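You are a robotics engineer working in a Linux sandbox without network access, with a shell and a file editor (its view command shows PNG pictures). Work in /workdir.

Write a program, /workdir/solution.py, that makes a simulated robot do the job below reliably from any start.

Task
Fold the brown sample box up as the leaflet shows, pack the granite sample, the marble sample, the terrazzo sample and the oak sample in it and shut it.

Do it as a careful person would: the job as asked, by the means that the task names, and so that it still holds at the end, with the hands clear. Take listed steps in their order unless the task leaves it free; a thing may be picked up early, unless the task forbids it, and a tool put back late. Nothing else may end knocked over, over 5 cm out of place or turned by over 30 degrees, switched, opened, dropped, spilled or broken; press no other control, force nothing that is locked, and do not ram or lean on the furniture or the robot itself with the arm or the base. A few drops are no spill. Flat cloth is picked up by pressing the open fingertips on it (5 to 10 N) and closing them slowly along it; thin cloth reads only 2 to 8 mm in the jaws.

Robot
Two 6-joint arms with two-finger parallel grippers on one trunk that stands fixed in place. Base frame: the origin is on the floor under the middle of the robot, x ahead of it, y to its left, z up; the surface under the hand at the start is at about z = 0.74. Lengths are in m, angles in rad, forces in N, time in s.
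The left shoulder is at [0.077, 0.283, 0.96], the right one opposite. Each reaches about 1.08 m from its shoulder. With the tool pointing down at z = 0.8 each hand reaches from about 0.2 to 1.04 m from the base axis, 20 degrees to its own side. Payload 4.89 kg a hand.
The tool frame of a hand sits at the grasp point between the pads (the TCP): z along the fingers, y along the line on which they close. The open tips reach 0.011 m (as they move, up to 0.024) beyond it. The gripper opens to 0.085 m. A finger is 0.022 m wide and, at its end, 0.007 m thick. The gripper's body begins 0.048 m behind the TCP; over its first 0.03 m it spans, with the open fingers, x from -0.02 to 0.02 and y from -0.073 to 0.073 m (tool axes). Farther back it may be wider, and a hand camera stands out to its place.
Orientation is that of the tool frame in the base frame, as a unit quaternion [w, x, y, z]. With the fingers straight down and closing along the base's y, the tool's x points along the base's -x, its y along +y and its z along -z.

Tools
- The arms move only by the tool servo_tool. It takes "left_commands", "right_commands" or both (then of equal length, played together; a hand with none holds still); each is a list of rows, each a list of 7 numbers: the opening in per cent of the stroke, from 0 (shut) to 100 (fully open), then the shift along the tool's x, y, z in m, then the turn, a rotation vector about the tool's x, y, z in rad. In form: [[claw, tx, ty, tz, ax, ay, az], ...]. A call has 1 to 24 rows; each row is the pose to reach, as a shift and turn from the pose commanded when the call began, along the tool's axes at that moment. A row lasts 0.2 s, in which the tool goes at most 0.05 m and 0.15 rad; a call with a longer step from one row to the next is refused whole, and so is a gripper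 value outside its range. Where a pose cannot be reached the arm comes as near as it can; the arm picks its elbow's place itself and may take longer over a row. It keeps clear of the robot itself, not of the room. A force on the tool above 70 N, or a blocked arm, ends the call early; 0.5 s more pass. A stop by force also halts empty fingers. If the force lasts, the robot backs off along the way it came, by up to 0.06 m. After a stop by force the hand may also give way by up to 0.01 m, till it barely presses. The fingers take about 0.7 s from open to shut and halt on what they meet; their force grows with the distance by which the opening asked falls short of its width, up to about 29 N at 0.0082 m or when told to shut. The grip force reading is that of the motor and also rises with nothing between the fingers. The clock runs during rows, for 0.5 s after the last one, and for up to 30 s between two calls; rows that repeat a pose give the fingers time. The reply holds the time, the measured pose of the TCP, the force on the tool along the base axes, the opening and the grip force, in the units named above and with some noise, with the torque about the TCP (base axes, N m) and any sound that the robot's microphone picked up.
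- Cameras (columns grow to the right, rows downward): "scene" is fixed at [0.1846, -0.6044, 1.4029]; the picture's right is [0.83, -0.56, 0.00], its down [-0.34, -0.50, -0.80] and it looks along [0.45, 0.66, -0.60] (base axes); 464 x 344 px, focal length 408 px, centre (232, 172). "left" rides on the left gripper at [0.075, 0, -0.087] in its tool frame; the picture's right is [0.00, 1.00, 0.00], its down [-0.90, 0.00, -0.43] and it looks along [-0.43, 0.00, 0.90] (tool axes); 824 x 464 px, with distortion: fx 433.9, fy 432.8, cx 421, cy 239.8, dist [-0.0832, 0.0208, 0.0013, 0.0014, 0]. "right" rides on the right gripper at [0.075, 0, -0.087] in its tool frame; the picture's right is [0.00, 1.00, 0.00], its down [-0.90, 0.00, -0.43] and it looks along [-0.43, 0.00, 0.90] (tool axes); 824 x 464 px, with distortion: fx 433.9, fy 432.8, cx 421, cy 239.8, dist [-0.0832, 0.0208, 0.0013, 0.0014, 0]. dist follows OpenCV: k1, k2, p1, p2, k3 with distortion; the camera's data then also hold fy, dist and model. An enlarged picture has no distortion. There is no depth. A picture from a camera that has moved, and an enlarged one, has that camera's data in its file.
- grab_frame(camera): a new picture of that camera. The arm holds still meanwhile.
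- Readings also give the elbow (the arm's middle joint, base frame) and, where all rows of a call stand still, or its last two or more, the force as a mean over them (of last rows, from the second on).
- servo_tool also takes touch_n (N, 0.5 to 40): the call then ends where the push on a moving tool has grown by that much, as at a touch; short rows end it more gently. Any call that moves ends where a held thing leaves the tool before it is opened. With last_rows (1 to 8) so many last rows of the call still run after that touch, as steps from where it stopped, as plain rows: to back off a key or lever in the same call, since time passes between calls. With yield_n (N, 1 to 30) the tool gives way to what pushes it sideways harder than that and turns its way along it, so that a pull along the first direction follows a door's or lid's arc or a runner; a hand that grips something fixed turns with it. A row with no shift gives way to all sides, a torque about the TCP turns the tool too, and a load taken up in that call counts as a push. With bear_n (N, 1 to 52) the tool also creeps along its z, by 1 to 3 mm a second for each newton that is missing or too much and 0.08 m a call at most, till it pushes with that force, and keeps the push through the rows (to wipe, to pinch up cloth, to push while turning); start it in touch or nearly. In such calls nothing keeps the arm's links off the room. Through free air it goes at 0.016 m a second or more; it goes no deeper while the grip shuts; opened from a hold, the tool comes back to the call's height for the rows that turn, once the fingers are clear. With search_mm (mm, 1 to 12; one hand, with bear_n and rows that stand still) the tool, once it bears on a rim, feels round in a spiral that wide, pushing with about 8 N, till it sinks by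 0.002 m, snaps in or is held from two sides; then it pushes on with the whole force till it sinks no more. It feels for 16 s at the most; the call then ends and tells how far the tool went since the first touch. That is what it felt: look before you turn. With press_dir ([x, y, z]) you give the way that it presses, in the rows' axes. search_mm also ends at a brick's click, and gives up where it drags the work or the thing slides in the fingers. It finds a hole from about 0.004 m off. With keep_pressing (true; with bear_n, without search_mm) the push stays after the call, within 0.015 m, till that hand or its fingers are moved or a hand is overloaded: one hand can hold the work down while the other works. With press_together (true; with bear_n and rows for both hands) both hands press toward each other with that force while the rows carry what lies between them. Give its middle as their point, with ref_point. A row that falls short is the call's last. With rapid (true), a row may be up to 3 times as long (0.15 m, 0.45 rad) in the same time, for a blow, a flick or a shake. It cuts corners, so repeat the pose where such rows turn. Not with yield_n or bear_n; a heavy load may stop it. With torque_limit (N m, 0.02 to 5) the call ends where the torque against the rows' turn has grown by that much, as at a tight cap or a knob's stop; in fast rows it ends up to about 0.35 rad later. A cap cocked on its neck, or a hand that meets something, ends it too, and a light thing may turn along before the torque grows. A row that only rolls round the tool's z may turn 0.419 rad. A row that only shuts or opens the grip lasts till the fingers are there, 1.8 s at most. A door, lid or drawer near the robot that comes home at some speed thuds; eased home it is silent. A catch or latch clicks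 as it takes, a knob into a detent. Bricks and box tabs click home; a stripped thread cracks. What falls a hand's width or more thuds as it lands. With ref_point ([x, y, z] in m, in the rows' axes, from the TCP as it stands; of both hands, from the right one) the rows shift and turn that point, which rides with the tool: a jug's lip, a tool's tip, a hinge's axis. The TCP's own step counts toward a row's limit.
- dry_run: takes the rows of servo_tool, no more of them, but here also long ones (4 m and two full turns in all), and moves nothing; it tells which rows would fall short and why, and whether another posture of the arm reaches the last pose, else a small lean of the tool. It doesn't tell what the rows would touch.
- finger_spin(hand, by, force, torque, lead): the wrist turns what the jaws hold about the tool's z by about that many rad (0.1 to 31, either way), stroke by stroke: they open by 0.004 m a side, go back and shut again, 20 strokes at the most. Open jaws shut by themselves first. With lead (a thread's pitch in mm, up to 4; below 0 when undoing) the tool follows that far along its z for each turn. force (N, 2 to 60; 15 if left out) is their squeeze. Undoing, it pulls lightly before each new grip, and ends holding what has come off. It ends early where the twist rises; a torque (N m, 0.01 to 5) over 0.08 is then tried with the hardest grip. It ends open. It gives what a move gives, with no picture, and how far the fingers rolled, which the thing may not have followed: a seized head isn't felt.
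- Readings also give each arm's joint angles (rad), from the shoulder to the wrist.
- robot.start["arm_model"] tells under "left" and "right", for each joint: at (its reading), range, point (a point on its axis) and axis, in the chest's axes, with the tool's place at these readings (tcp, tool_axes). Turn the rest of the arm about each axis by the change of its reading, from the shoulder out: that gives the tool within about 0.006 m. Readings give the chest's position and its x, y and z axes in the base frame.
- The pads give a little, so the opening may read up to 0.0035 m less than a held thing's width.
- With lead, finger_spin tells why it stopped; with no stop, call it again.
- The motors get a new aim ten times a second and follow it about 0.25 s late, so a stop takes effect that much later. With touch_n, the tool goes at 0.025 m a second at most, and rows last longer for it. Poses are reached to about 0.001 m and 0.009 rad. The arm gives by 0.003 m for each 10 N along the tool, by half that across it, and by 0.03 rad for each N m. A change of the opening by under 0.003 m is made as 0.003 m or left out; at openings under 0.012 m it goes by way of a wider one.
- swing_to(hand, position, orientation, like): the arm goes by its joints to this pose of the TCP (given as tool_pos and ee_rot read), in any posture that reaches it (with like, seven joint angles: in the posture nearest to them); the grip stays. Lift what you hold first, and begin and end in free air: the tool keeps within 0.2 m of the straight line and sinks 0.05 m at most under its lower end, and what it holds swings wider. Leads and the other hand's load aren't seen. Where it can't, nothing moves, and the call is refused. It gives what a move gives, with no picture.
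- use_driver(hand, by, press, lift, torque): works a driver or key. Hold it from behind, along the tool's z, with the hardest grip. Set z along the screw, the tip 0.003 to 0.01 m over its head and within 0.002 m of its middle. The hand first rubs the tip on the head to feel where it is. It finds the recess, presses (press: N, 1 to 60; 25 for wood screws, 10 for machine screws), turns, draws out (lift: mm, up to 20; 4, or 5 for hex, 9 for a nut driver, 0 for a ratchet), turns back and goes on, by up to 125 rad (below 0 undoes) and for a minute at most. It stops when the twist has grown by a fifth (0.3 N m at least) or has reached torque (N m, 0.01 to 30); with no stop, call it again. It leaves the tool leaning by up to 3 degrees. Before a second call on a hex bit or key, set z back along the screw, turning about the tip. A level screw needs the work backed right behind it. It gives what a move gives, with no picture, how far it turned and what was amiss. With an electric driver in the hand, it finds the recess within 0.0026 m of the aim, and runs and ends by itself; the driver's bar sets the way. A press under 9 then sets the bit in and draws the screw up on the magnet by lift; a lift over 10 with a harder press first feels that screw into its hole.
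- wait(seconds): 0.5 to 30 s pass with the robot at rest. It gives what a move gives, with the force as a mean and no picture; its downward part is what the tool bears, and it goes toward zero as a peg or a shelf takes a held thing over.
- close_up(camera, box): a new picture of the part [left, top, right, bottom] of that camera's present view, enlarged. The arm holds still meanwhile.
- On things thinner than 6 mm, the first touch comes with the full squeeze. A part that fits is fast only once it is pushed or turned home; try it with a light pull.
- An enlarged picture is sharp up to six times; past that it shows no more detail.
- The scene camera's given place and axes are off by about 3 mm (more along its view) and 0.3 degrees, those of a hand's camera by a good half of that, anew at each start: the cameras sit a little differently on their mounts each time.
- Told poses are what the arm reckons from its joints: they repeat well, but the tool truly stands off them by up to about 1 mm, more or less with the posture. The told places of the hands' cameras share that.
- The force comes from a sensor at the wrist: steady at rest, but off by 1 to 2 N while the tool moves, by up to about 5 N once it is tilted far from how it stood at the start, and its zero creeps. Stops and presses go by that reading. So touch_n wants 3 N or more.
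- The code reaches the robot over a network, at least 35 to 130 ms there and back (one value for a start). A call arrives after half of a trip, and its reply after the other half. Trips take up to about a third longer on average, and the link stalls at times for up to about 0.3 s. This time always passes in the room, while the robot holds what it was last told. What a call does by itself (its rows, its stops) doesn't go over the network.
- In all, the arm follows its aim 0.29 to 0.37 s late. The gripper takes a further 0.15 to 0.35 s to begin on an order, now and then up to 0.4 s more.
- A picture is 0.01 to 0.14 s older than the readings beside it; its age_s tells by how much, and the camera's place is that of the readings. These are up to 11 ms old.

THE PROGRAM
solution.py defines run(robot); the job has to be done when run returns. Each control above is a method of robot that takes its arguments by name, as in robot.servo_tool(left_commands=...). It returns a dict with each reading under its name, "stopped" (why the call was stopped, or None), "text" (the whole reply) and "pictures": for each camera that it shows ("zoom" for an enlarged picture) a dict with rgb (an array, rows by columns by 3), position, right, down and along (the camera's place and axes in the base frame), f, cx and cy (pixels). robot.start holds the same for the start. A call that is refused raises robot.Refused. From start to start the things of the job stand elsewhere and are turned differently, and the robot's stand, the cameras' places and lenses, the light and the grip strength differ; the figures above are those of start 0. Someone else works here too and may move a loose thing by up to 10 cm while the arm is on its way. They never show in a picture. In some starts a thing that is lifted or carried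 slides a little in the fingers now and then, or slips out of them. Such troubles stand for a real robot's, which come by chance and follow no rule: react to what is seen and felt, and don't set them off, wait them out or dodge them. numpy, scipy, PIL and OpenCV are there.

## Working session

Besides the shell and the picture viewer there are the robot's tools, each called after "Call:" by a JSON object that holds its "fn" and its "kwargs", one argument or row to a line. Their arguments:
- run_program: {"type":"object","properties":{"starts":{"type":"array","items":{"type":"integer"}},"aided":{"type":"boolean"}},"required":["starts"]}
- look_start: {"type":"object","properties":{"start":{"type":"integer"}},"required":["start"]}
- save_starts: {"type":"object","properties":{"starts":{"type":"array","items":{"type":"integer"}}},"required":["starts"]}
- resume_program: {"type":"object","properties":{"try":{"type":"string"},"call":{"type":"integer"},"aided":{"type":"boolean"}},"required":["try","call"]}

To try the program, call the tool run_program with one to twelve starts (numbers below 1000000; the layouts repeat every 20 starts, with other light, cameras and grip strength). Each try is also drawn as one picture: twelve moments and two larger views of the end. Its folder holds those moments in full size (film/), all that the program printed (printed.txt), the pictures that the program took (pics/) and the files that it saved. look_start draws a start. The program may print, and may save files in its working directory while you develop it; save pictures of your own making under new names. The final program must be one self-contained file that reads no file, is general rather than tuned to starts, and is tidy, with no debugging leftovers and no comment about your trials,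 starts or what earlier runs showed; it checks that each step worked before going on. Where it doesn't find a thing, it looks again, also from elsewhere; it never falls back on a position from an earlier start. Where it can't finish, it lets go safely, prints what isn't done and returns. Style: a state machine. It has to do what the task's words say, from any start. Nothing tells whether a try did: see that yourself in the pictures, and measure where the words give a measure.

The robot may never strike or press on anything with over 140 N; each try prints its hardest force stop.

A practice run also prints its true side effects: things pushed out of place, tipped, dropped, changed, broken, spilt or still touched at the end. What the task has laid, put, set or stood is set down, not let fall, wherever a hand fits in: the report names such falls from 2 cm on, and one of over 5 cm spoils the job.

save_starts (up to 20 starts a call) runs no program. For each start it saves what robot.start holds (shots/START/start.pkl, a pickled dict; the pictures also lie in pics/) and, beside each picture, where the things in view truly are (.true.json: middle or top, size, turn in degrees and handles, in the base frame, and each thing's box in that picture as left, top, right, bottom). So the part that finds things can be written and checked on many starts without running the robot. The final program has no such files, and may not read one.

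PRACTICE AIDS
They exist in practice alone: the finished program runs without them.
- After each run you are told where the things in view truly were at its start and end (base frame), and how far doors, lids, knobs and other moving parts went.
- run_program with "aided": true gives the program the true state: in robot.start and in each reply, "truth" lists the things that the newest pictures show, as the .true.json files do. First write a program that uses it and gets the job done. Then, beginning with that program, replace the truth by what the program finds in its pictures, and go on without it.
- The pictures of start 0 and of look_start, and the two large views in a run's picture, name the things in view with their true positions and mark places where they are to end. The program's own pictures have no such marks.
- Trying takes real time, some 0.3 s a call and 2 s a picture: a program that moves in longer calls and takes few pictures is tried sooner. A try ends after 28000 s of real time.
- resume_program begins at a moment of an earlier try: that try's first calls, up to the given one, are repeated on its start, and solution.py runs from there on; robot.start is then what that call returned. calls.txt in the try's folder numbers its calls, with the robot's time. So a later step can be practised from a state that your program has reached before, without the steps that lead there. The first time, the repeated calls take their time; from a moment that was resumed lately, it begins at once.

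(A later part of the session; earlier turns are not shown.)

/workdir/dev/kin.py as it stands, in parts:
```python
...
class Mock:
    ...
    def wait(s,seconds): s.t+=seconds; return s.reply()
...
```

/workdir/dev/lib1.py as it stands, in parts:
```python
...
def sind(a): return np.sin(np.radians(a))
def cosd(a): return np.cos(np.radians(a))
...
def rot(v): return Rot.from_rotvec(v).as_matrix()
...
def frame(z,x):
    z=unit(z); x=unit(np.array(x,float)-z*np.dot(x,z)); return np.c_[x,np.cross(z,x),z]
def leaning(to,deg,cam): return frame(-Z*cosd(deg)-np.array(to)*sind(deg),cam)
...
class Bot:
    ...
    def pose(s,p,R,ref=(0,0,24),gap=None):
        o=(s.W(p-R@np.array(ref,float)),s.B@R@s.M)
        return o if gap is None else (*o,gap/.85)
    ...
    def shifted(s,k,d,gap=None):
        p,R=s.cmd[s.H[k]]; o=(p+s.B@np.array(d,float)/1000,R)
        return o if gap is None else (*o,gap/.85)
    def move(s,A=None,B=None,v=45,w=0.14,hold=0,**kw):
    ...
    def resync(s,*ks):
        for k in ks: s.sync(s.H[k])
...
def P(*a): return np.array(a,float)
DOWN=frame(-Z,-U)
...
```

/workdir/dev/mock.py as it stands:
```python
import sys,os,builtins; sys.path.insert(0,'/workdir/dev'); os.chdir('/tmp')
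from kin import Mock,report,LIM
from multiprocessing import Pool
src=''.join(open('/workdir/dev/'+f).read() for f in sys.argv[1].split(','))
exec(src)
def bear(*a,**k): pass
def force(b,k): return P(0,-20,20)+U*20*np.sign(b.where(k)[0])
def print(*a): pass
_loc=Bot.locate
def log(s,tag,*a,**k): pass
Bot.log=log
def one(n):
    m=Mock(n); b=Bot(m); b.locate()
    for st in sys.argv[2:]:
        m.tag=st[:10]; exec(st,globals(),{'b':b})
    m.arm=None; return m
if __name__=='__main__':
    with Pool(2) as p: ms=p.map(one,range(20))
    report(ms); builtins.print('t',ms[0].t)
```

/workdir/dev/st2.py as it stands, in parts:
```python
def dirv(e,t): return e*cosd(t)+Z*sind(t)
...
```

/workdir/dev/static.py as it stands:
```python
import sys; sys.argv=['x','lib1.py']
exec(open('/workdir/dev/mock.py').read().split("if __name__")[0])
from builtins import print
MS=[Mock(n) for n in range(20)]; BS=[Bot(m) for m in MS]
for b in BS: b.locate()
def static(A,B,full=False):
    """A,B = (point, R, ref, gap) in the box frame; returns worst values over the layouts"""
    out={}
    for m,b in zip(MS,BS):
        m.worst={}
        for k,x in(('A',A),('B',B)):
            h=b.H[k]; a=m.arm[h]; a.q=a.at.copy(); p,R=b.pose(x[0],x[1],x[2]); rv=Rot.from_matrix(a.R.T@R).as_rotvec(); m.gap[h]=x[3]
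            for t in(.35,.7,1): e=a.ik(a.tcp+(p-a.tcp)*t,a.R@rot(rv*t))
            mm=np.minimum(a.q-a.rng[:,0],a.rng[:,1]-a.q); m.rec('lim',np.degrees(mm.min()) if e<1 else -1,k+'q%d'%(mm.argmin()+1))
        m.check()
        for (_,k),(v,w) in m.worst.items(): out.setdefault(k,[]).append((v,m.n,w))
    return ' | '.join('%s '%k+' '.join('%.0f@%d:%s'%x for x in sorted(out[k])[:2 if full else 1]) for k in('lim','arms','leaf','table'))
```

Call:
{"fn": "resume_program", "kwargs": {
  "try": "020_start16",
  "call": 104,
  "aided": true
}}

```text
start 16: the program ran to its end; ended at 270 s after 14 calls; force stops 0; side effects: none; picture: runs/021_start16/film.png
truly, at the start (base frame, m): brown sample box middle [0.535, -0.033, 0.741], turned 4.0 degrees; granite sample middle [0.609, 0.339, 0.75], turned -3.0 degrees; brown sample box inside top [0.535, -0.032, 0.743], turned 4.0 degrees; marble sample middle [0.678, 0.249, 0.75], turned 40.0 degrees; terrazzo sample middle [0.556, -0.441, 0.75], turned -10.0 degrees; oak sample middle [0.608, -0.315, 0.75], turned 70.0 degrees; brown sample box lid middle [0.519, 0.183, 0.741], turned to 0.0 degrees (shut 90.0, open 0.0); brown sample box inner wall middle [0.547, -0.2, 0.741], turned to 0.0 degrees (shut 90.0, open 0.0); brown sample box back wall middle [0.527, 0.078, 0.741], turned to -0.0 degrees (shut 90.0, open 0.0); brown sample box right lid wing middle [0.625, 0.194, 0.741], turned to 0.0 degrees (shut 90.0, open 0.0); brown sample box wall top middle [0.545, -0.172, 0.741], turned to -0.0 degrees (shut 90.0, open 0.0); brown sample box right back ear middle [0.643, 0.085, 0.741], turned to 0.0 degrees (shut 90.0, open 0.0); brown sample box front wall middle [0.543, -0.144, 0.741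], turned to -0.0 degrees (shut 90.0, open 0.0); brown sample box left lid wing middle [0.413, 0.179, 0.741], turned to 0.0 degrees (shut 90.0, open 0.0); brown sample box right front ear middle [0.659, -0.137, 0.741], turned to -0.0 degrees (shut 90.0, open 0.0); brown sample box left back ear middle [0.411, 0.068, 0.741], turned to 0.0 degrees (shut 90.0, open 0.0)
truly, at the end (base frame, m): brown sample box middle [0.538, -0.033, 0.742], turned 4.0 degrees; granite sample middle [0.609, 0.339, 0.75], turned -3.0 degrees; brown sample box inside top [0.537, -0.032, 0.743], turned 4.0 degrees; marble sample middle [0.679, 0.25, 0.75], turned 39.0 degrees; terrazzo sample middle [0.556, -0.441, 0.75], turned -10.0 degrees; oak sample middle [0.608, -0.315, 0.75], turned 70.0 degrees; brown sample box wall top middle [0.543, -0.117, 0.791], turned to 87.1 degrees (shut 90.0, open 0.0); brown sample box left front ear middle [0.481, -0.121, 0.766], turned to 89.6 degrees (shut 90.0, open 0.0); brown sample box inner wall middle [0.543, -0.113, 0.767], turned to 92.1 degrees (shut 90.0, open 0.0); brown sample box front wall middle [0.544, -0.12, 0.766], turned to 89.4 degrees (shut 90.0, open 0.0); brown sample box right side middle [0.629, -0.027, 0.766], turned to 89.1 degrees (shut 90.0, open 0.0); brown sample box left side middle [0.446, -0.04, 0.766], turned to 89.1 degrees (shut 90.0, open 0.0); brown sample box right front ear middle [0.606, -0.112, 0.766], turned to 89.6 degrees (shut 90.0, open 0.0); brown sample box right back ear middle [0.596, 0.055, 0.766], turned to 87.8 degrees (shut 90.0, open 0.0); brown sample box back wall middle [0.53, 0.078, 0.742], turned to -0.1 degrees (shut 90.0, open 0.0); brown sample box left back ear middle [0.467, 0.046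, 0.766], turned to 88.0 degrees (shut 90.0, open 0.0)
truly, parts that move: brown sample box lid turns from 90 (shut) to 0 (open) degrees: 0 at the start, -0.3 to 0 on the way, 0 at the end; brown sample box inner wall turns from 90 (shut) to 0 (open) degrees: 0 at the start, 0 to 122.2 on the way, 92.1 at the end; brown sample box back wall turns from 90 (shut) to 0 (open) degrees: -0 at the start, -1.3 to 0.3 on the way, -0.1 at the end; brown sample box right lid wing turns from 90 (shut) to 0 (open) degrees: 0 at the start, 0 to 0 on the way, 0 at the end; brown sample box wall top turns from 90 (shut) to 0 (open) degrees: -0 at the start, -0 to 88.6 on the way, 87.1 at the end; brown sample box right back ear turns from 90 (shut) to 0 (open) degrees: 0 at the start, 0 to 87.9 on the way, 87.8 at the end; brown sample box front wall turns from 90 (shut) to 0 (open) degrees: -0 at the start, -0 to 90.8 on the way, 89.4 at the end; brown sample box left lid wing turns from 90 (shut) to 0 (open) degrees: 0 at the start, 0 to 0 on the way, 0 at the end
```

```bash
cd /workdir && cat $(ls -d runs/* | tail -1)/log.txt | sed 's/Rbe=8. Lbe=8.//; s/Rfe=.. Lfe=..//'
```

```text
squeeze t=251 A[-45. -82.  12.] F[ 0.5 -2.4  4.9] g9.2  Rs=88 Ls=88   F=90 T=59 I=120 |[0. 1.] y5
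top    t=252 B[ 60. -81.  53.] F[-0.2 -2.9  4. ] A[-45. -75.  12.] F[ 0.3 -2.2  4.8] g9.2  Rs=88 Ls=88   F=90 T=60 I=120 |[0. 1.] y5
top    t=253 B[ 60. -81.  51.] F[-1.2 -2.  11.4] A[-45. -75.  12.] F[ 1.1 -2.2  4.4] g9.2  Rs=88 Ls=88   F=90 T=60 I=119 |[0. 1.] y5
top    t=254 B[ 60. -81.  51.] F[-2.9 -1.4 17.9] A[-45. -75.  12.] F[ 1.3 -2.2  4.1] g9.2  Rs=88 Ls=88   F=90 T=61 I=119 |[0. 1.] y5
top    t=256 B[ 60. -81.  51.] F[-4.5 -0.9 24.6] A[-45. -75.  12.] F[ 1.8 -2.4  3.5] g9.2  Rs=88 Ls=88   F=90 T=62 I=118 |[0. 1.] y5
top    t=257 B[ 60. -81.  50.] F[-6.2  0.5 30. ] A[-45. -75.  11.] F[ 2.5 -2.6  2.1] g9.2  Rs=88 Ls=88   F=90 T=68 I=112 |[0. 1.] y5
   ! ['heard: click, click']
top    t=258 B[ 60. -81.  49.] F[-7.5  1.7 33.4] A[-45. -75.  11.] F[ 2.9 -2.2  1.3] g9.7  Rs=89 Ls=89   F=90 T=80 I=100 |[1. 1.] y4 tilt1
top    t=259 B[ 61. -81.  49.] F[-9.3  2.2 39.9] A[-44. -75.  11.] F[ 3.7 -2.3  1. ] g9.7  Rs=89 Ls=89   F=90 T=81 I=99 |[1. 1.] y4 tilt1
top    t=260 B[ 61. -82.  48.] F[-8.8  4.  46. ] A[-44. -75.  11.] F[ 4.1 -2.8  0.4] g9.7  Rs=89 Ls=89   F=90 T=84 I=96 |[1. 1.] y4 tilt1
top    t=264 B[ 57. -86.  52.] F[-8.1  3.4 44.6]  Rs=89 Ls=89   F=90 T=88 I=92 |[2. 1.] y4 tilt1
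top    t=266 B[ 56.  -5. 114.] F[ 0.2 -3.4  1.1]  Rs=89 Ls=89   F=90 T=89 I=92 |[1. 1.] y4
open   t=269 A[-46. -81.  10.] F[-0.1 -0.3  0.3] g50.4  Rs=89 Ls=89   F=89 T=87 I=92 |[1. 1.] y4
done   t=270  Rs=89 Ls=89   F=89 T=87 I=92 |[1. 1.] y4
```

```bash
cd /workdir
cat > dev/st3.py <<'EOF'
def lid_frame(be,la):
    d=dirv(V,be+la); return P(0,86.5,1.45)+49.1*dirv(V,be),d,dirv(V,be+la+90)
def hold_side(b,s=-1,lean=40):
    R=leaning(-V,lean,-V); at=P(s*91.5,-45,28)
    b.move(A=[b.pose(at+Z*60,R,gap=36),b.pose(at,R)],hold=1); b.resync('A'); b.move(A=[b.pose(at,R,gap=0)],hold=3); return at,R
def raise_lid(b):
    Rb=leaning(V,30,V); ref=P(-11,0,24)
    b.move(B=[b.pose(P(0,200,140),Rb,ref,0),b.pose(P(0,365,100),Rb,ref)])
    at,R=hold_side(b); O=P(0,-88,0)
    def pitched(t): Q=rot(U*np.radians(t)); return b.pose(O+Q@(at-O),Q@R)
    b.move(A=[pitched(5),pitched(10)],v=10,w=.03); b.log('pitch','A')
    def under(be,la,s): H,d,n=lid_frame(be,la); return H+d*s-n*1.45
    b.move(B=[b.pose(P(0,355,45),Rb,ref),b.pose(under(10,0,188),Rb,ref)],v=15)
    b.move(A=[pitched(5),pitched(0)],v=10,w=.03); b.move(A=[b.shifted('A',-Z*5)],v=3); b.log('flat','A','B')
    for path in(((15,12),(30,12),(45,12)),((60,11),(75,10),(90,10)),((90,22),(90,35),(90,48))):
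        b.move(B=[b.pose(under(be,la,185),leaning(V,np.interp(be+la,[20,138],[30,10]),V),ref) for be,la in path],v=20); b.log('lid','A','B')
    b.wait(6); R=leaning(V,10,V)
    b.move(B=[b.pose(under(be,la,185),R,ref) for be,la in((88,35),(75,28),(60,24),(45,20))]+[b.pose(under(45,20,185)+Z*60,R,ref)],v=25); b.log('rest','B')
def wing(b,s,be=55,la=27,top=108,lean=10):
    H,d,n=lid_frame(be,la)
    def at(t,up=0,gap=None):
        w=s*U*cosd(t)+n*sind(t); return b.pose(H+s*U*87+d*(108+up)+w*29,frame(-d*cosd(lean)-w*sind(lean),-s*w),gap=gap)
    b.move(B=[at(0,130,60),at(0,50),at(0)]); b.resync('B'); b.move(B=[at(0,gap=0)],hold=4); b.log('grip','B')
    for ts in((10,20,30),(45,60,75),(90,top)): b.move(B=[at(t) for t in ts],w=.1); b.log('wing','A','B')
    b.wait(6); b.move(B=[at(t) for t in(90,75,63)]); b.move(B=[at(63,gap=24)],hold=2); b.move(B=[at(63,50),at(63,130)]); b.log('rest')
def flap(b,be=55,la=27,top=108):
    def at(be,la,t,up=0,gap=None):
        H,d,n=lid_frame(be,la); w=d*cosd(t)+n*sind(t); return b.pose(H+d*163.1+w*(12+up),frame(-w,-U),gap=gap)
    b.move(B=[at(be,la,0,70,60),at(be,la,0)]); b.resync('B'); b.move(B=[at(be,la,0,gap=0)],hold=4); b.log('grip','B')
    for path in(((50,24,12),(45,20,25)),((40,17,50),(37,14,75)),((35,12,90),(35,12,top))): b.move(B=[at(*p) for p in path],v=15,w=.1); b.log('flap','A','B')
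    b.wait(6); b.move(B=[at(35,12,85),at(40,17,63),at(be,la,63)],v=20); b.move(B=[at(be,la,63,gap=30)],hold=2); b.move(B=[at(be,la,63,60),b.pose(P(0,180,330),DOWN)]); b.log('rest')
def free_side(b):
    b.move(A=[b.shifted('A',Z*5)],v=3); b.move(A=[b.shifted('A',Z*0,gap=36)],hold=2); b.move(A=[b.shifted('A',Z*70)])
EOF
cat > /tmp/pre.py <<'EOF'
def pre(b):
    b.move(A=[b.pose(P(-45,-83,100),DOWN,gap=36)],B=[b.pose(P(0,150,140),DOWN,gap=0)])
EOF
cp /tmp/pre.py dev/pre.py; python3 dev/mock.py lib1.py,st1.py,st2.py,st3.py,pre.py 'pre(b)' 'raise_lid(b)' 'wing(b,1)' 'wing(b,-1)' 'flap(b)'
```

```text
raise_lid( lim   13:-7(rq3) 6:7(rq3) 
wing(b,1)  sv    19:32(l) 
wing(b,-1) lim   6:-86(rq6) 7:7(lq6) 
flap(b)    lim   6:-865(rq3) 7:-824(lq2) 
flap(b)    sv    7:5(l) 6:5(r) 
flap(b)    table 7:-166(lw3) 6:-166(rw3) 
t 99.60000000000039
```

```bash
cd /workdir && wc -l dev/*.py && ls runs
```

```text
   27 dev/e1.py
   28 dev/e2.py
   11 dev/e3.py
   25 dev/e4.py
    4 dev/e5.py
   21 dev/e6.py
    9 dev/e7.py
   19 dev/e8.py
  109 dev/kin.py
   85 dev/lib0.py
  102 dev/lib1.py
   19 dev/mock.py
   24 dev/ortho.py
    2 dev/pre.py
   65 dev/st1.py
   52 dev/st2.py
   33 dev/st3.py
   17 dev/static.py
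  652 total
002_start9
003_start9
004_start16
005_start16
006_start16
007_start16
008_start16
009_start16
010_start16
011_start16
012_start13
012_start16
012_start6
013_start16
013_start6
014_start16
014_start6
015_start16
016_start16
017_start16
018_start16
019_start16
020_start16
021_start16
```

```bash
cd /workdir && cat dev/lib1.py dev/st1.py
```

```text
import numpy as np, cv2, pickle, json, time
from scipy.spatial.transform import Rotation as Rot
LOG=open('log.txt','w')
def print(*a): LOG.write(' '.join(map(str,a))+'\n'); LOG.flush()
np.set_printoptions(precision=1,suppress=True,linewidth=200)
U,V,Z=np.eye(3)
def sind(a): return np.sin(np.radians(a))
def cosd(a): return np.cos(np.radians(a))
def R_of(q): return Rot.from_quat([q[1],q[2],q[3],q[0]]).as_matrix()
def rot(v): return Rot.from_rotvec(v).as_matrix()
def unit(v): v=np.array(v,float); return v/np.linalg.norm(v)
def frame(z,x):
    z=unit(z); x=unit(np.array(x,float)-z*np.dot(x,z)); return np.c_[x,np.cross(z,x),z]
def leaning(to,deg,cam): return frame(-Z*cosd(deg)-np.array(to)*sind(deg),cam)
def tip_z(gap): return np.interp(gap,[0,20,43,60,75,85],[24,24,22,19,15,11.5])
def low(R,g=0):
    sx=-np.sign(R[2,0]) if abs(R[2,0])>.02 else 0; sy=-np.sign(R[2,1]) if abs(R[2,1])>.02 else 0
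    return np.array([11*sx,(7+g/2)*sy,tip_z(g)])
SH={'right side':'Rs','left side':'Ls','right front ear':'Rfe','left front ear':'Lfe','right back ear':'Rbe','left back ear':'Lbe','front wall':'F','wall top':'T','inner wall':'I','back wall':'B','lid':'Lid','lid flap':'Fl','right lid wing':'Rw','left lid wing':'Lw'}
class Bot:
    def __init__(s,robot):
        s.r=robot; s.st=robot.start; s.cmd={}; s.claw={}; s.T={}; s.note(robot.start)
        if 'left_tool_pos' not in s.st: s.st=robot.wait(seconds=0.5); s.note(s.st)
        for h in('left','right'): s.sync(h); s.claw[h]=min(100,max(0,s.st[h+'_finger_gap']/0.00085))
        s.C=np.zeros(3); s.B=np.eye(3); s.M=np.eye(3); s.H={'A':'right','B':'left'}
    def note(s,r):
        if 'truth' in r: s.T={t['name']:t for t in r['truth']}
    def locate(s):
        b=s.T['brown sample box']; C=np.array(b['centre'][:2]); th=np.radians(b['yaw'])
        num=den=0
        for n in ('lid flap','lid','inner wall','wall top','back wall','front wall'):
            t=s.T.get('brown sample box '+n)
            if t:
                d=np.array(t['pivot'][:2])-C; e=-(d[0]*np.cos(th)+d[1]*np.sin(th)); v=-d[0]*np.sin(th)+d[1]*np.cos(th); num+=e*v; den+=v*v
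        if den>0.03: th+=np.clip(num/den,-.009,.009)
        s.C=np.r_[C,0.74]; s.B=rot([0,0,th]); s.M=np.eye(3); s.H={'A':'right','B':'left'}
        if s.B[0,0]<0: s.B=s.B@np.diag([-1.,1,1]); s.M=np.diag([1.,-1,1]); s.H={'A':'left','B':'right'}
    def W(s,p): return s.C+s.B@np.array(p,float)/1000
    def inv(s,p): return (np.array(p)-s.C)@s.B*1000
    def meas(s,h): return np.array(s.st[h+'_tool_pos']),R_of(s.st[h+'_ee_rot'])
    def sync(s,h): s.cmd[h]=s.meas(h)
    def F(s,k): return np.array(s.st[s.H[k]+'_contact_force'])@s.B
    def pose(s,p,R,ref=(0,0,24),gap=None):
        o=(s.W(p-R@np.array(ref,float)),s.B@R@s.M)
        return o if gap is None else (*o,gap/.85)
    def where(s,k,ref=(0,0,24)):
        p,R=s.meas(s.H[k]); return s.inv(p)+s.B.T@R@s.M@np.array(ref,float)
    def shifted(s,k,d,gap=None):
        p,R=s.cmd[s.H[k]]; o=(p+s.B@np.array(d,float)/1000,R)
        return o if gap is None else (*o,gap/.85)
    def move(s,A=None,B=None,v=45,w=0.14,hold=0,**kw):
        way={s.H[k]:x for k,x in(('A',A),('B',B)) if x}
        n=max(len(x) for x in way.values()); rows={h:[] for h in way}; cur={h:(*s.cmd[h],s.claw[h]) for h in way}
        for i in range(n):
            seg={}; k=1
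            for h,x in way.items():
                t=x[min(i,len(x)-1)]; t=(t[0],t[1],t[2] if len(t)>2 else cur[h][2])
                rv=Rot.from_matrix(cur[h][1].T@t[1]).as_rotvec(); seg[h]=(t,rv)
                k=max(k,int(np.ceil(max(np.linalg.norm(t[0]-cur[h][0])/v*1000,np.linalg.norm(rv)/w))))
            for h,(t,rv) in seg.items():
                for j in range(1,k+1): rows[h].append((cur[h][0]+(t[0]-cur[h][0])*j/k,cur[h][1]@rot(rv*j/k),t[2]))
                cur[h]=t
        for h in rows: rows[h]+=[rows[h][-1]]*hold
        N=len(next(iter(rows.values()))); a=0
        while a<N:
            m=1
            while m<24 and a+m<N and all(Rot.from_matrix(s.cmd[h][1].T@rows[h][a+m][1]).magnitude()<2.4 for h in rows): m+=1
            args={}
            for h in rows:
                p0,R0=s.cmd[h]
                args[h+'_commands']=[[float(x) for x in(min(c,100),*(R0.T@(p-p0)),*Rot.from_matrix(R0.T@R).as_rotvec())] for p,R,c in rows[h][a:a+m]]
            s.st=s.r.servo_tool(**args,**kw); s.note(s.st)
            for h in rows:
                l=rows[h][a+m-1]; s.cmd[h]=l[:2]; s.claw[h]=l[2]
            a+=m
            extra=[l for l in s.st['text'].split('\n') if not l.startswith(('t:','left_','right_','chest','left joints','right joints','stops so far')) and 'as much as was asked' not in l]
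            if extra: print('   !',extra)
            if s.st['stopped']:
                for h in rows: s.sync(h)
                return s.st['stopped']
    def resync(s,*ks):
        for k in ks: s.sync(s.H[k])
    def wait(s,t): s.st=s.r.wait(seconds=t); s.note(s.st)
    def snap(s,cam='scene'):
        cam=s.H.get(cam,cam); r=s.r.grab_frame(camera=cam); s.note(r); return r['pictures'][cam]
    def ang(s,k):
        n=[a for a,c in SH.items() if c==k][0]; return s.T['brown sample box '+n]['now']
    def angles(s):
        o=' '.join('%s=%.0f'%(k,s.T['brown sample box '+n]['now']) for n,k in SH.items() if 'brown sample box '+n in s.T and abs(s.T['brown sample box '+n]['now'])>=1.5)
        b=s.T.get('brown sample box')
        if b: o+=' |%s y%.0f%s'%(s.inv(b['centre'])[:2].round(),b['yaw'],' tilt%s'%b['tilt'] if b['tilt'] else '')
        return o
    def log(s,tag,*ks,ref=(0,0,24)):
        o='%-6s t=%.0f '%(tag,s.st['t'])
        for k in ks: o+='%s%s F%s '%(k,s.where(k,ref).round(),s.F(k))+('g%.1f '%(s.st[s.H[k]+'_finger_gap']*1000) if s.st[s.H[k]+'_finger_gap']>.001 else '')
        print(o,s.angles())
def P(*a): return np.array(a,float)
DOWN=frame(-Z,-U)
OWN={'A':-V,'B':V}
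def overview(b):
    b.move(B=[b.pose(P(0,110,370),frame(-Z*.9-U*.43,-U),gap=85)],A=[b.pose(P(0,-260,250),DOWN,gap=0)])
    b.snap('scene'); b.snap('B'); b.locate()
TARE={}
def force(b,k): return b.F(k)-TARE[k]
def bear(b,k,want,tol=2.5,n=4,mask=(1,1,1)):
    for i in range(n):
        e=(force(b,k)-want)*mask
        if np.abs(e).max()<tol: return
        b.move(**{k:[b.shifted(k,np.clip(e*.36,-6,6))]},v=4,hold=1)
def hold_floor(b,k,at,lean=30,z=2.9,high=90,f=36,side=P(0,0,0)):
    R=leaning(OWN[k],lean,OWN[k]); at=P(*at,z)
    b.move(**{k:[b.pose(at+Z*high,R,low(R),0),b.pose(at+Z*6,R,low(R))]},hold=1); b.resync(k); TARE[k]=b.F(k)
    b.move(**{k:[b.pose(at-Z*f*.3,R,low(R))]},v=5,hold=1); bear(b,k,side+Z*f)
def let_go(b,k,up=80):
    d=b.where(k)-(b.inv(b.cmd[b.H[k]][0])+b.B.T@b.cmd[b.H[k]][1][:,2]*24)
    b.move(**{k:[b.shifted(k,d),b.shifted(k,d+Z*5)]},v=5); b.move(**{k:[b.shifted(k,Z*up)]})
def push_frame(e,lean,cam=-U,n=Z):
    R=frame(-n*cosd(lean)-e*sind(lean),cam)
    if abs(R[:,0]@e)>.3: return R,P(-11*np.sign(R[:,0]@e),0,24)
    return R,P(0,-7*np.sign(R[:,1]@e),24)
def pry(b,k,O,e,L,cam=-U,top=42,f=15,high=70):
    R,ref=push_frame(e,2.3,cam); O=P(*O[:2],0)
    b.move(**{k:[b.pose(O+e*(L+8)+Z*high,R,ref,0),b.pose(O+e*(L+6)+Z*5,R,ref)]},hold=1); b.resync(k); TARE[k]=b.F(k)
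    b.move(**{k:[b.pose(O+e*(L+4)-Z*.5,R,ref),b.pose(O+e*(L-f*.3)-Z*.5,R,ref)]},v=3,hold=1); b.log('bite',k,ref=ref)
    bear(b,k,e*f+Z*1,tol=1.6); b.log('bite',k,ref=ref)
    t0=0
    for ts in((4,8,12),np.linspace(17,top,5)):
        b.move(**{k:[b.shifted(k,e*L*(cosd(t)-cosd(t0))+Z*L*(sind(t)-sind(t0))) for t in ts]},v=5); b.log('pry',k,ref=ref); t0=ts[-1]
    b.move(**{k:[b.pose(O+e*(L+8)+Z*L*sind(top),R,ref)]},v=10)
def on_panel(O,e,n,t,r): return O+r*(cosd(t)*e+sind(t)*n)+1.45*(sind(t)*e-cosd(t)*n)
def fold_flat(b,k,O,e,L,top,hold,cam=-U):
    R,ref=push_frame(e,30,cam)
    b.move(**{k:[b.pose(O+e*(L+8)+Z*12,R,ref)]}); b.log('rest')
    way=[]
    for t in np.linspace(20,top,int(top/8)):
        R,ref=push_frame(e,30*max(0,1-t/75),cam); p=on_panel(O,e,Z,t,L-13); p[2]=max(p[2],13)
        way.append(b.pose(p,R,ref))
    b.move(**{k:way},v=7); b.wait(hold); b.log('fold',k,ref=ref)
    b.move(**{k:[b.shifted(k,e*20+Z*15),b.shifted(k,e*45+Z*45)]},v=10); b.log('set')
def sides(b):
    hold_floor(b,'B',(0,25),side=-U*5); b.log('hold','B')
    for s in(1,-1):
        O=P(s*91.5,-30,1.45)
        b.move(A=[b.pose(P(x,-160,80),DOWN) for x in (110,s*140)])
        bear(b,'B',-U*5*s+Z*36); b.log('hold','B')
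        pry(b,'A',O,s*U,49.2); fold_flat(b,'A',O,s*U,49.2,136,7)
    let_go(b,'B')
def pinch_side(b,k,s):
    R=leaning(OWN[k],30,OWN[k]); at=P(s*91.5,0,0)+OWN[k]*30
    b.move(**{k:[b.pose(at+s*U*5+Z*85,R,gap=42),b.pose(at+s*U*5+Z*28,R)]}); b.resync(k)
    b.move(**{k:[b.pose(at+Z*28,R),b.pose(at+Z*28,R,gap=0)]},hold=3)
def ear(b,k,s,top=155):
    e=OWN[k]; n=-s*U; O=P(s*91.5,0,30)+e*83.2
    def at(t):
        m=sind(t)*e-cosd(t)*n
        return on_panel(O,e,n,t,34)+m*max(11*abs(m[0])+7*abs(m[1]),7.5*abs(m[0])+18*abs(m[1]))
    b.move(**{k:[b.pose(at(-15)+Z*45,DOWN,gap=0),b.pose(at(-15),DOWN)]}); b.resync(k)
    b.move(**{k:[b.pose(at(t),DOWN) for t in np.linspace(-15,top,15)]},v=12); b.wait(6); b.log('ear',k)
    b.move(**{k:[b.pose(at(t),DOWN) for t in np.linspace(top,70,7)]+[b.pose(at(70)+Z*50,DOWN)]},v=15); b.log('set')
def ears(b):
    for k,o,order in(('A','B',(-1,1)),('B','A',(1,-1))):
        for s in order:
            b.locate()
            b.move(**{k:[b.pose(P(s*110,0,85)+OWN[k]*150,DOWN,gap=0)]})
            pinch_side(b,o,s); b.log('pinch',o)
            ear(b,k,s)
            b.move(**{o:[b.shifted(o,Z*0,gap=42)]*3+[b.shifted(o,Z*60)]})
```

```bash
cd /workdir && cat dev/st2.py dev/st3.py dev/e7.py dev/pre.py
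```

```text
def dirv(e,t): return e*cosd(t)+Z*sind(t)
def pry(b,k,O,e,L,cam=-U,top=42,f=18,high=70):
    R,ref=push_frame(e,2.3,cam); O=P(*O[:2],0)
    for attempt in range(3):
        b.move(**{k:[b.pose(O+e*(L+8)+Z*high,R,ref,0),b.pose(O+e*(L+6)+Z*5,R,ref)]},hold=1); b.resync(k); TARE[k]=b.F(k)
        b.move(**{k:[b.pose(O+e*(L+5)-Z*1.7,R,ref)]},v=3,hold=1); bear(b,k,Z*4.5,tol=1.3,mask=Z); b.log('table',k,ref=ref)
        b.move(**{k:[b.shifted(k,-e*(5+f*.4))]},v=3,hold=1)
        bear(b,k,e*f,tol=1.6,mask=np.abs(e)); b.log('bite',k,ref=ref)
        Le=L-f*.36; t0=0
        for ts in (np.arange(2,21,2.),np.linspace(23,top,int((top-20)/3))):
            b.move(**{k:[b.shifted(k,Le*(dirv(e,t)-dirv(e,t0))+Z*(min(t,4)-min(t0,4))*.4+Z*3*(sind(t)-sind(t0))) for t in ts]},v=5); b.log('pry',k,ref=ref); t0=ts[-1]
            held=force(b,k)@dirv(e,t0)>6
            if not held: break
        b.move(**{k:[b.shifted(k,dirv(e,t0)*(f*.4+3)),b.shifted(k,dirv(e,t0)*(f*.4+3)+e*30)]},v=10)
        if held: return True
        high=30
def front_up(b):
    b.move(A=[b.pose(P(0,-200,90),DOWN,gap=0)])
    hold_floor(b,'B',(0,45),side=-V*0,f=42); b.log('hold','B')
    pry(b,'A',P(0,-139,0),-V,51,-V,top=60); b.log('rest')
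    e=-V; R,ref=push_frame(e,30,-V)
    b.move(A=[b.pose(P(0,-198,12),R,ref)],hold=1); b.log('under','A',ref=ref)
    def at(a,ph): return P(0,-86.5,1.45)+52*dirv(e,a)+38*dirv(e,a+ph)-1.45*dirv(e,a+ph+90)
    p=at(0,18); p[2]=13
    b.move(A=[b.pose(p,R,ref)],v=6); b.log('under','A',ref=ref)
    for a,ph in((5,28),(15,33),(30,33),(45,33),(60,31),(75,30),(90,30)):
        R,ref=push_frame(e,30*max(0,1-a/70),-V)
        b.move(A=[b.pose(at(a,ph),R,ref)],v=8); b.log('lift','A',ref=ref)
    b.wait(3)
    b.move(A=[b.pose(at(a,30),R,ref) for a in(75,60)]+[b.pose(at(60,30)+e*45+Z*10,R,ref)],v=15); b.log('rest')
def roll(b,u=0):
    H=P(u,-83.1,50.45); e=-V
    def inner(p,lean,g):
        R=leaning(-V,lean,-U); s=np.sign(R[:,1]@V); return b.pose(p,R,P(0,s*g/2,tip_z(g)),g)
    def outer(v,z,lean,g):
        R=leaning(-V,lean,-U); s=np.sign(R[:,1]@V); return b.pose(P(u,v,z),R,P(0,-s*g/2,tip_z(g)),g)
    g=32
    b.move(A=[inner(P(u,-180,90),25,g),inner(P(u,-165,62),25,g)],hold=2); b.resync('A')
    b.move(A=[inner(P(u,*p),25,g) for p in((-135,74),(-103,82),(-85,84))],v=10); b.log('r','A')
    b.move(A=[inner(P(u,*p),25,g) for p in((-74,81),(-66,75),(-64,67),(-64,58),(-64,53))],v=5); b.log('r','A')
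    for v,z,l in((-93,40,12),(-91,36,0),(-90.5,26,0)):
        b.move(A=[outer(v,z,l,g)],v=4,hold=1); b.log('roll','A','B')
    for v,z,g2 in((-89.5,20,24),(-88.5,14,17),(-88.3,14,11)):
        b.move(A=[outer(v,z,0,g2)[:2]],v=4); b.move(A=[outer(v,z,0,g2)],hold=2); b.log('roll','A','B')
def press_top(b,ub=60):
    R=leaning(unit(V+.8*U),35,-U+.8*V); ref=low(R)
    let_go(b,'B',up=70)
    b.move(B=[b.pose(P(ub,0,110),R,ref),b.pose(P(ub,-81,75),R,ref),b.pose(P(ub,-81,60),R,ref)],hold=1); b.resync('B'); TARE['B']=b.F('B')
    for z in(55,52,49,46,43,40,37):
        b.move(B=[b.pose(P(ub,-81,z),R,ref)],v=5,hold=1); b.log('top','B','A',ref=ref)
    b.wait(3); b.log('top','B')
    b.move(B=[b.pose(P(ub,-81,70),R,ref),b.pose(P(ub,0,110),R,ref)],v=15); b.log('top','B')
def lid_frame(be,la):
    d=dirv(V,be+la); return P(0,86.5,1.45)+49.1*dirv(V,be),d,dirv(V,be+la+90)
def hold_side(b,s=-1,lean=40):
    R=leaning(-V,lean,-V); at=P(s*91.5,-45,28)
    b.move(A=[b.pose(at+Z*60,R,gap=36),b.pose(at,R)],hold=1); b.resync('A'); b.move(A=[b.pose(at,R,gap=0)],hold=3); return at,R
def raise_lid(b):
    Rb=leaning(V,30,V); ref=P(-11,0,24)
    b.move(B=[b.pose(P(0,200,140),Rb,ref,0),b.pose(P(0,365,100),Rb,ref)])
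    at,R=hold_side(b); O=P(0,-88,0)
    def pitched(t): Q=rot(U*np.radians(t)); return b.pose(O+Q@(at-O),Q@R)
    b.move(A=[pitched(5),pitched(10)],v=10,w=.03); b.log('pitch','A')
    def under(be,la,s): H,d,n=lid_frame(be,la); return H+d*s-n*1.45
    b.move(B=[b.pose(P(0,355,45),Rb,ref),b.pose(under(10,0,188),Rb,ref)],v=15)
    b.move(A=[pitched(5),pitched(0)],v=10,w=.03); b.move(A=[b.shifted('A',-Z*5)],v=3); b.log('flat','A','B')
    for path in(((15,12),(30,12),(45,12)),((60,11),(75,10),(90,10)),((90,22),(90,35),(90,48))):
        b.move(B=[b.pose(under(be,la,185),leaning(V,np.interp(be+la,[20,138],[30,10]),V),ref) for be,la in path],v=20); b.log('lid','A','B')
    b.wait(6); R=leaning(V,10,V)
    b.move(B=[b.pose(under(be,la,185),R,ref) for be,la in((88,35),(75,28),(60,24),(45,20))]+[b.pose(under(45,20,185)+Z*60,R,ref)],v=25); b.log('rest','B')
def wing(b,s,be=55,la=27,top=108,lean=10):
    H,d,n=lid_frame(be,la)
    def at(t,up=0,gap=None):
        w=s*U*cosd(t)+n*sind(t); return b.pose(H+s*U*87+d*(108+up)+w*29,frame(-d*cosd(lean)-w*sind(lean),-s*w),gap=gap)
    b.move(B=[at(0,130,60),at(0,50),at(0)]); b.resync('B'); b.move(B=[at(0,gap=0)],hold=4); b.log('grip','B')
    for ts in((10,20,30),(45,60,75),(90,top)): b.move(B=[at(t) for t in ts],w=.1); b.log('wing','A','B')
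    b.wait(6); b.move(B=[at(t) for t in(90,75,63)]); b.move(B=[at(63,gap=24)],hold=2); b.move(B=[at(63,50),at(63,130)]); b.log('rest')
def flap(b,be=55,la=27,top=108):
    def at(be,la,t,up=0,gap=None):
        H,d,n=lid_frame(be,la); w=d*cosd(t)+n*sind(t); return b.pose(H+d*163.1+w*(12+up),frame(-w,-U),gap=gap)
    b.move(B=[at(be,la,0,70,60),at(be,la,0)]); b.resync('B'); b.move(B=[at(be,la,0,gap=0)],hold=4); b.log('grip','B')
    for path in(((50,24,12),(45,20,25)),((40,17,50),(37,14,75)),((35,12,90),(35,12,top))): b.move(B=[at(*p) for p in path],v=15,w=.1); b.log('flap','A','B')
    b.wait(6); b.move(B=[at(35,12,85),at(40,17,63),at(be,la,63)],v=20); b.move(B=[at(be,la,63,gap=30)],hold=2); b.move(B=[at(be,la,63,60),b.pose(P(0,180,330),DOWN)]); b.log('rest')
def free_side(b):
    b.move(A=[b.shifted('A',Z*5)],v=3); b.move(A=[b.shifted('A',Z*0,gap=36)],hold=2); b.move(A=[b.shifted('A',Z*70)])
def run(robot):
    b=Bot(robot); b.snap('scene'); b.locate(); ub=60
    R=leaning(unit(V+.8*U),35,-U+.8*V); ref=low(R)
    b.move(A=[b.shifted('A',Z*-4,gap=7)],hold=4); b.log('squeeze','A')
    for z in(52,48,44,41,38,35,32,29):
        b.move(B=[b.pose(P(ub,-81,z),R,ref)],v=5,hold=1); b.log('top','B','A',ref=ref)
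    b.wait(3); b.log('top','B')
    b.move(B=[b.pose(P(ub,-81,70),R,ref),b.pose(P(ub,0,110),R,ref)],v=15); b.log('top','B')
    b.move(A=[b.shifted('A',Z*0,gap=50)],hold=3); b.log('open','A'); b.move(A=[b.shifted('A',Z*70)],v=15); b.log('done')
def pre(b):
    b.move(A=[b.pose(P(-45,-83,100),DOWN,gap=36)],B=[b.pose(P(0,150,140),DOWN,gap=0)])
```

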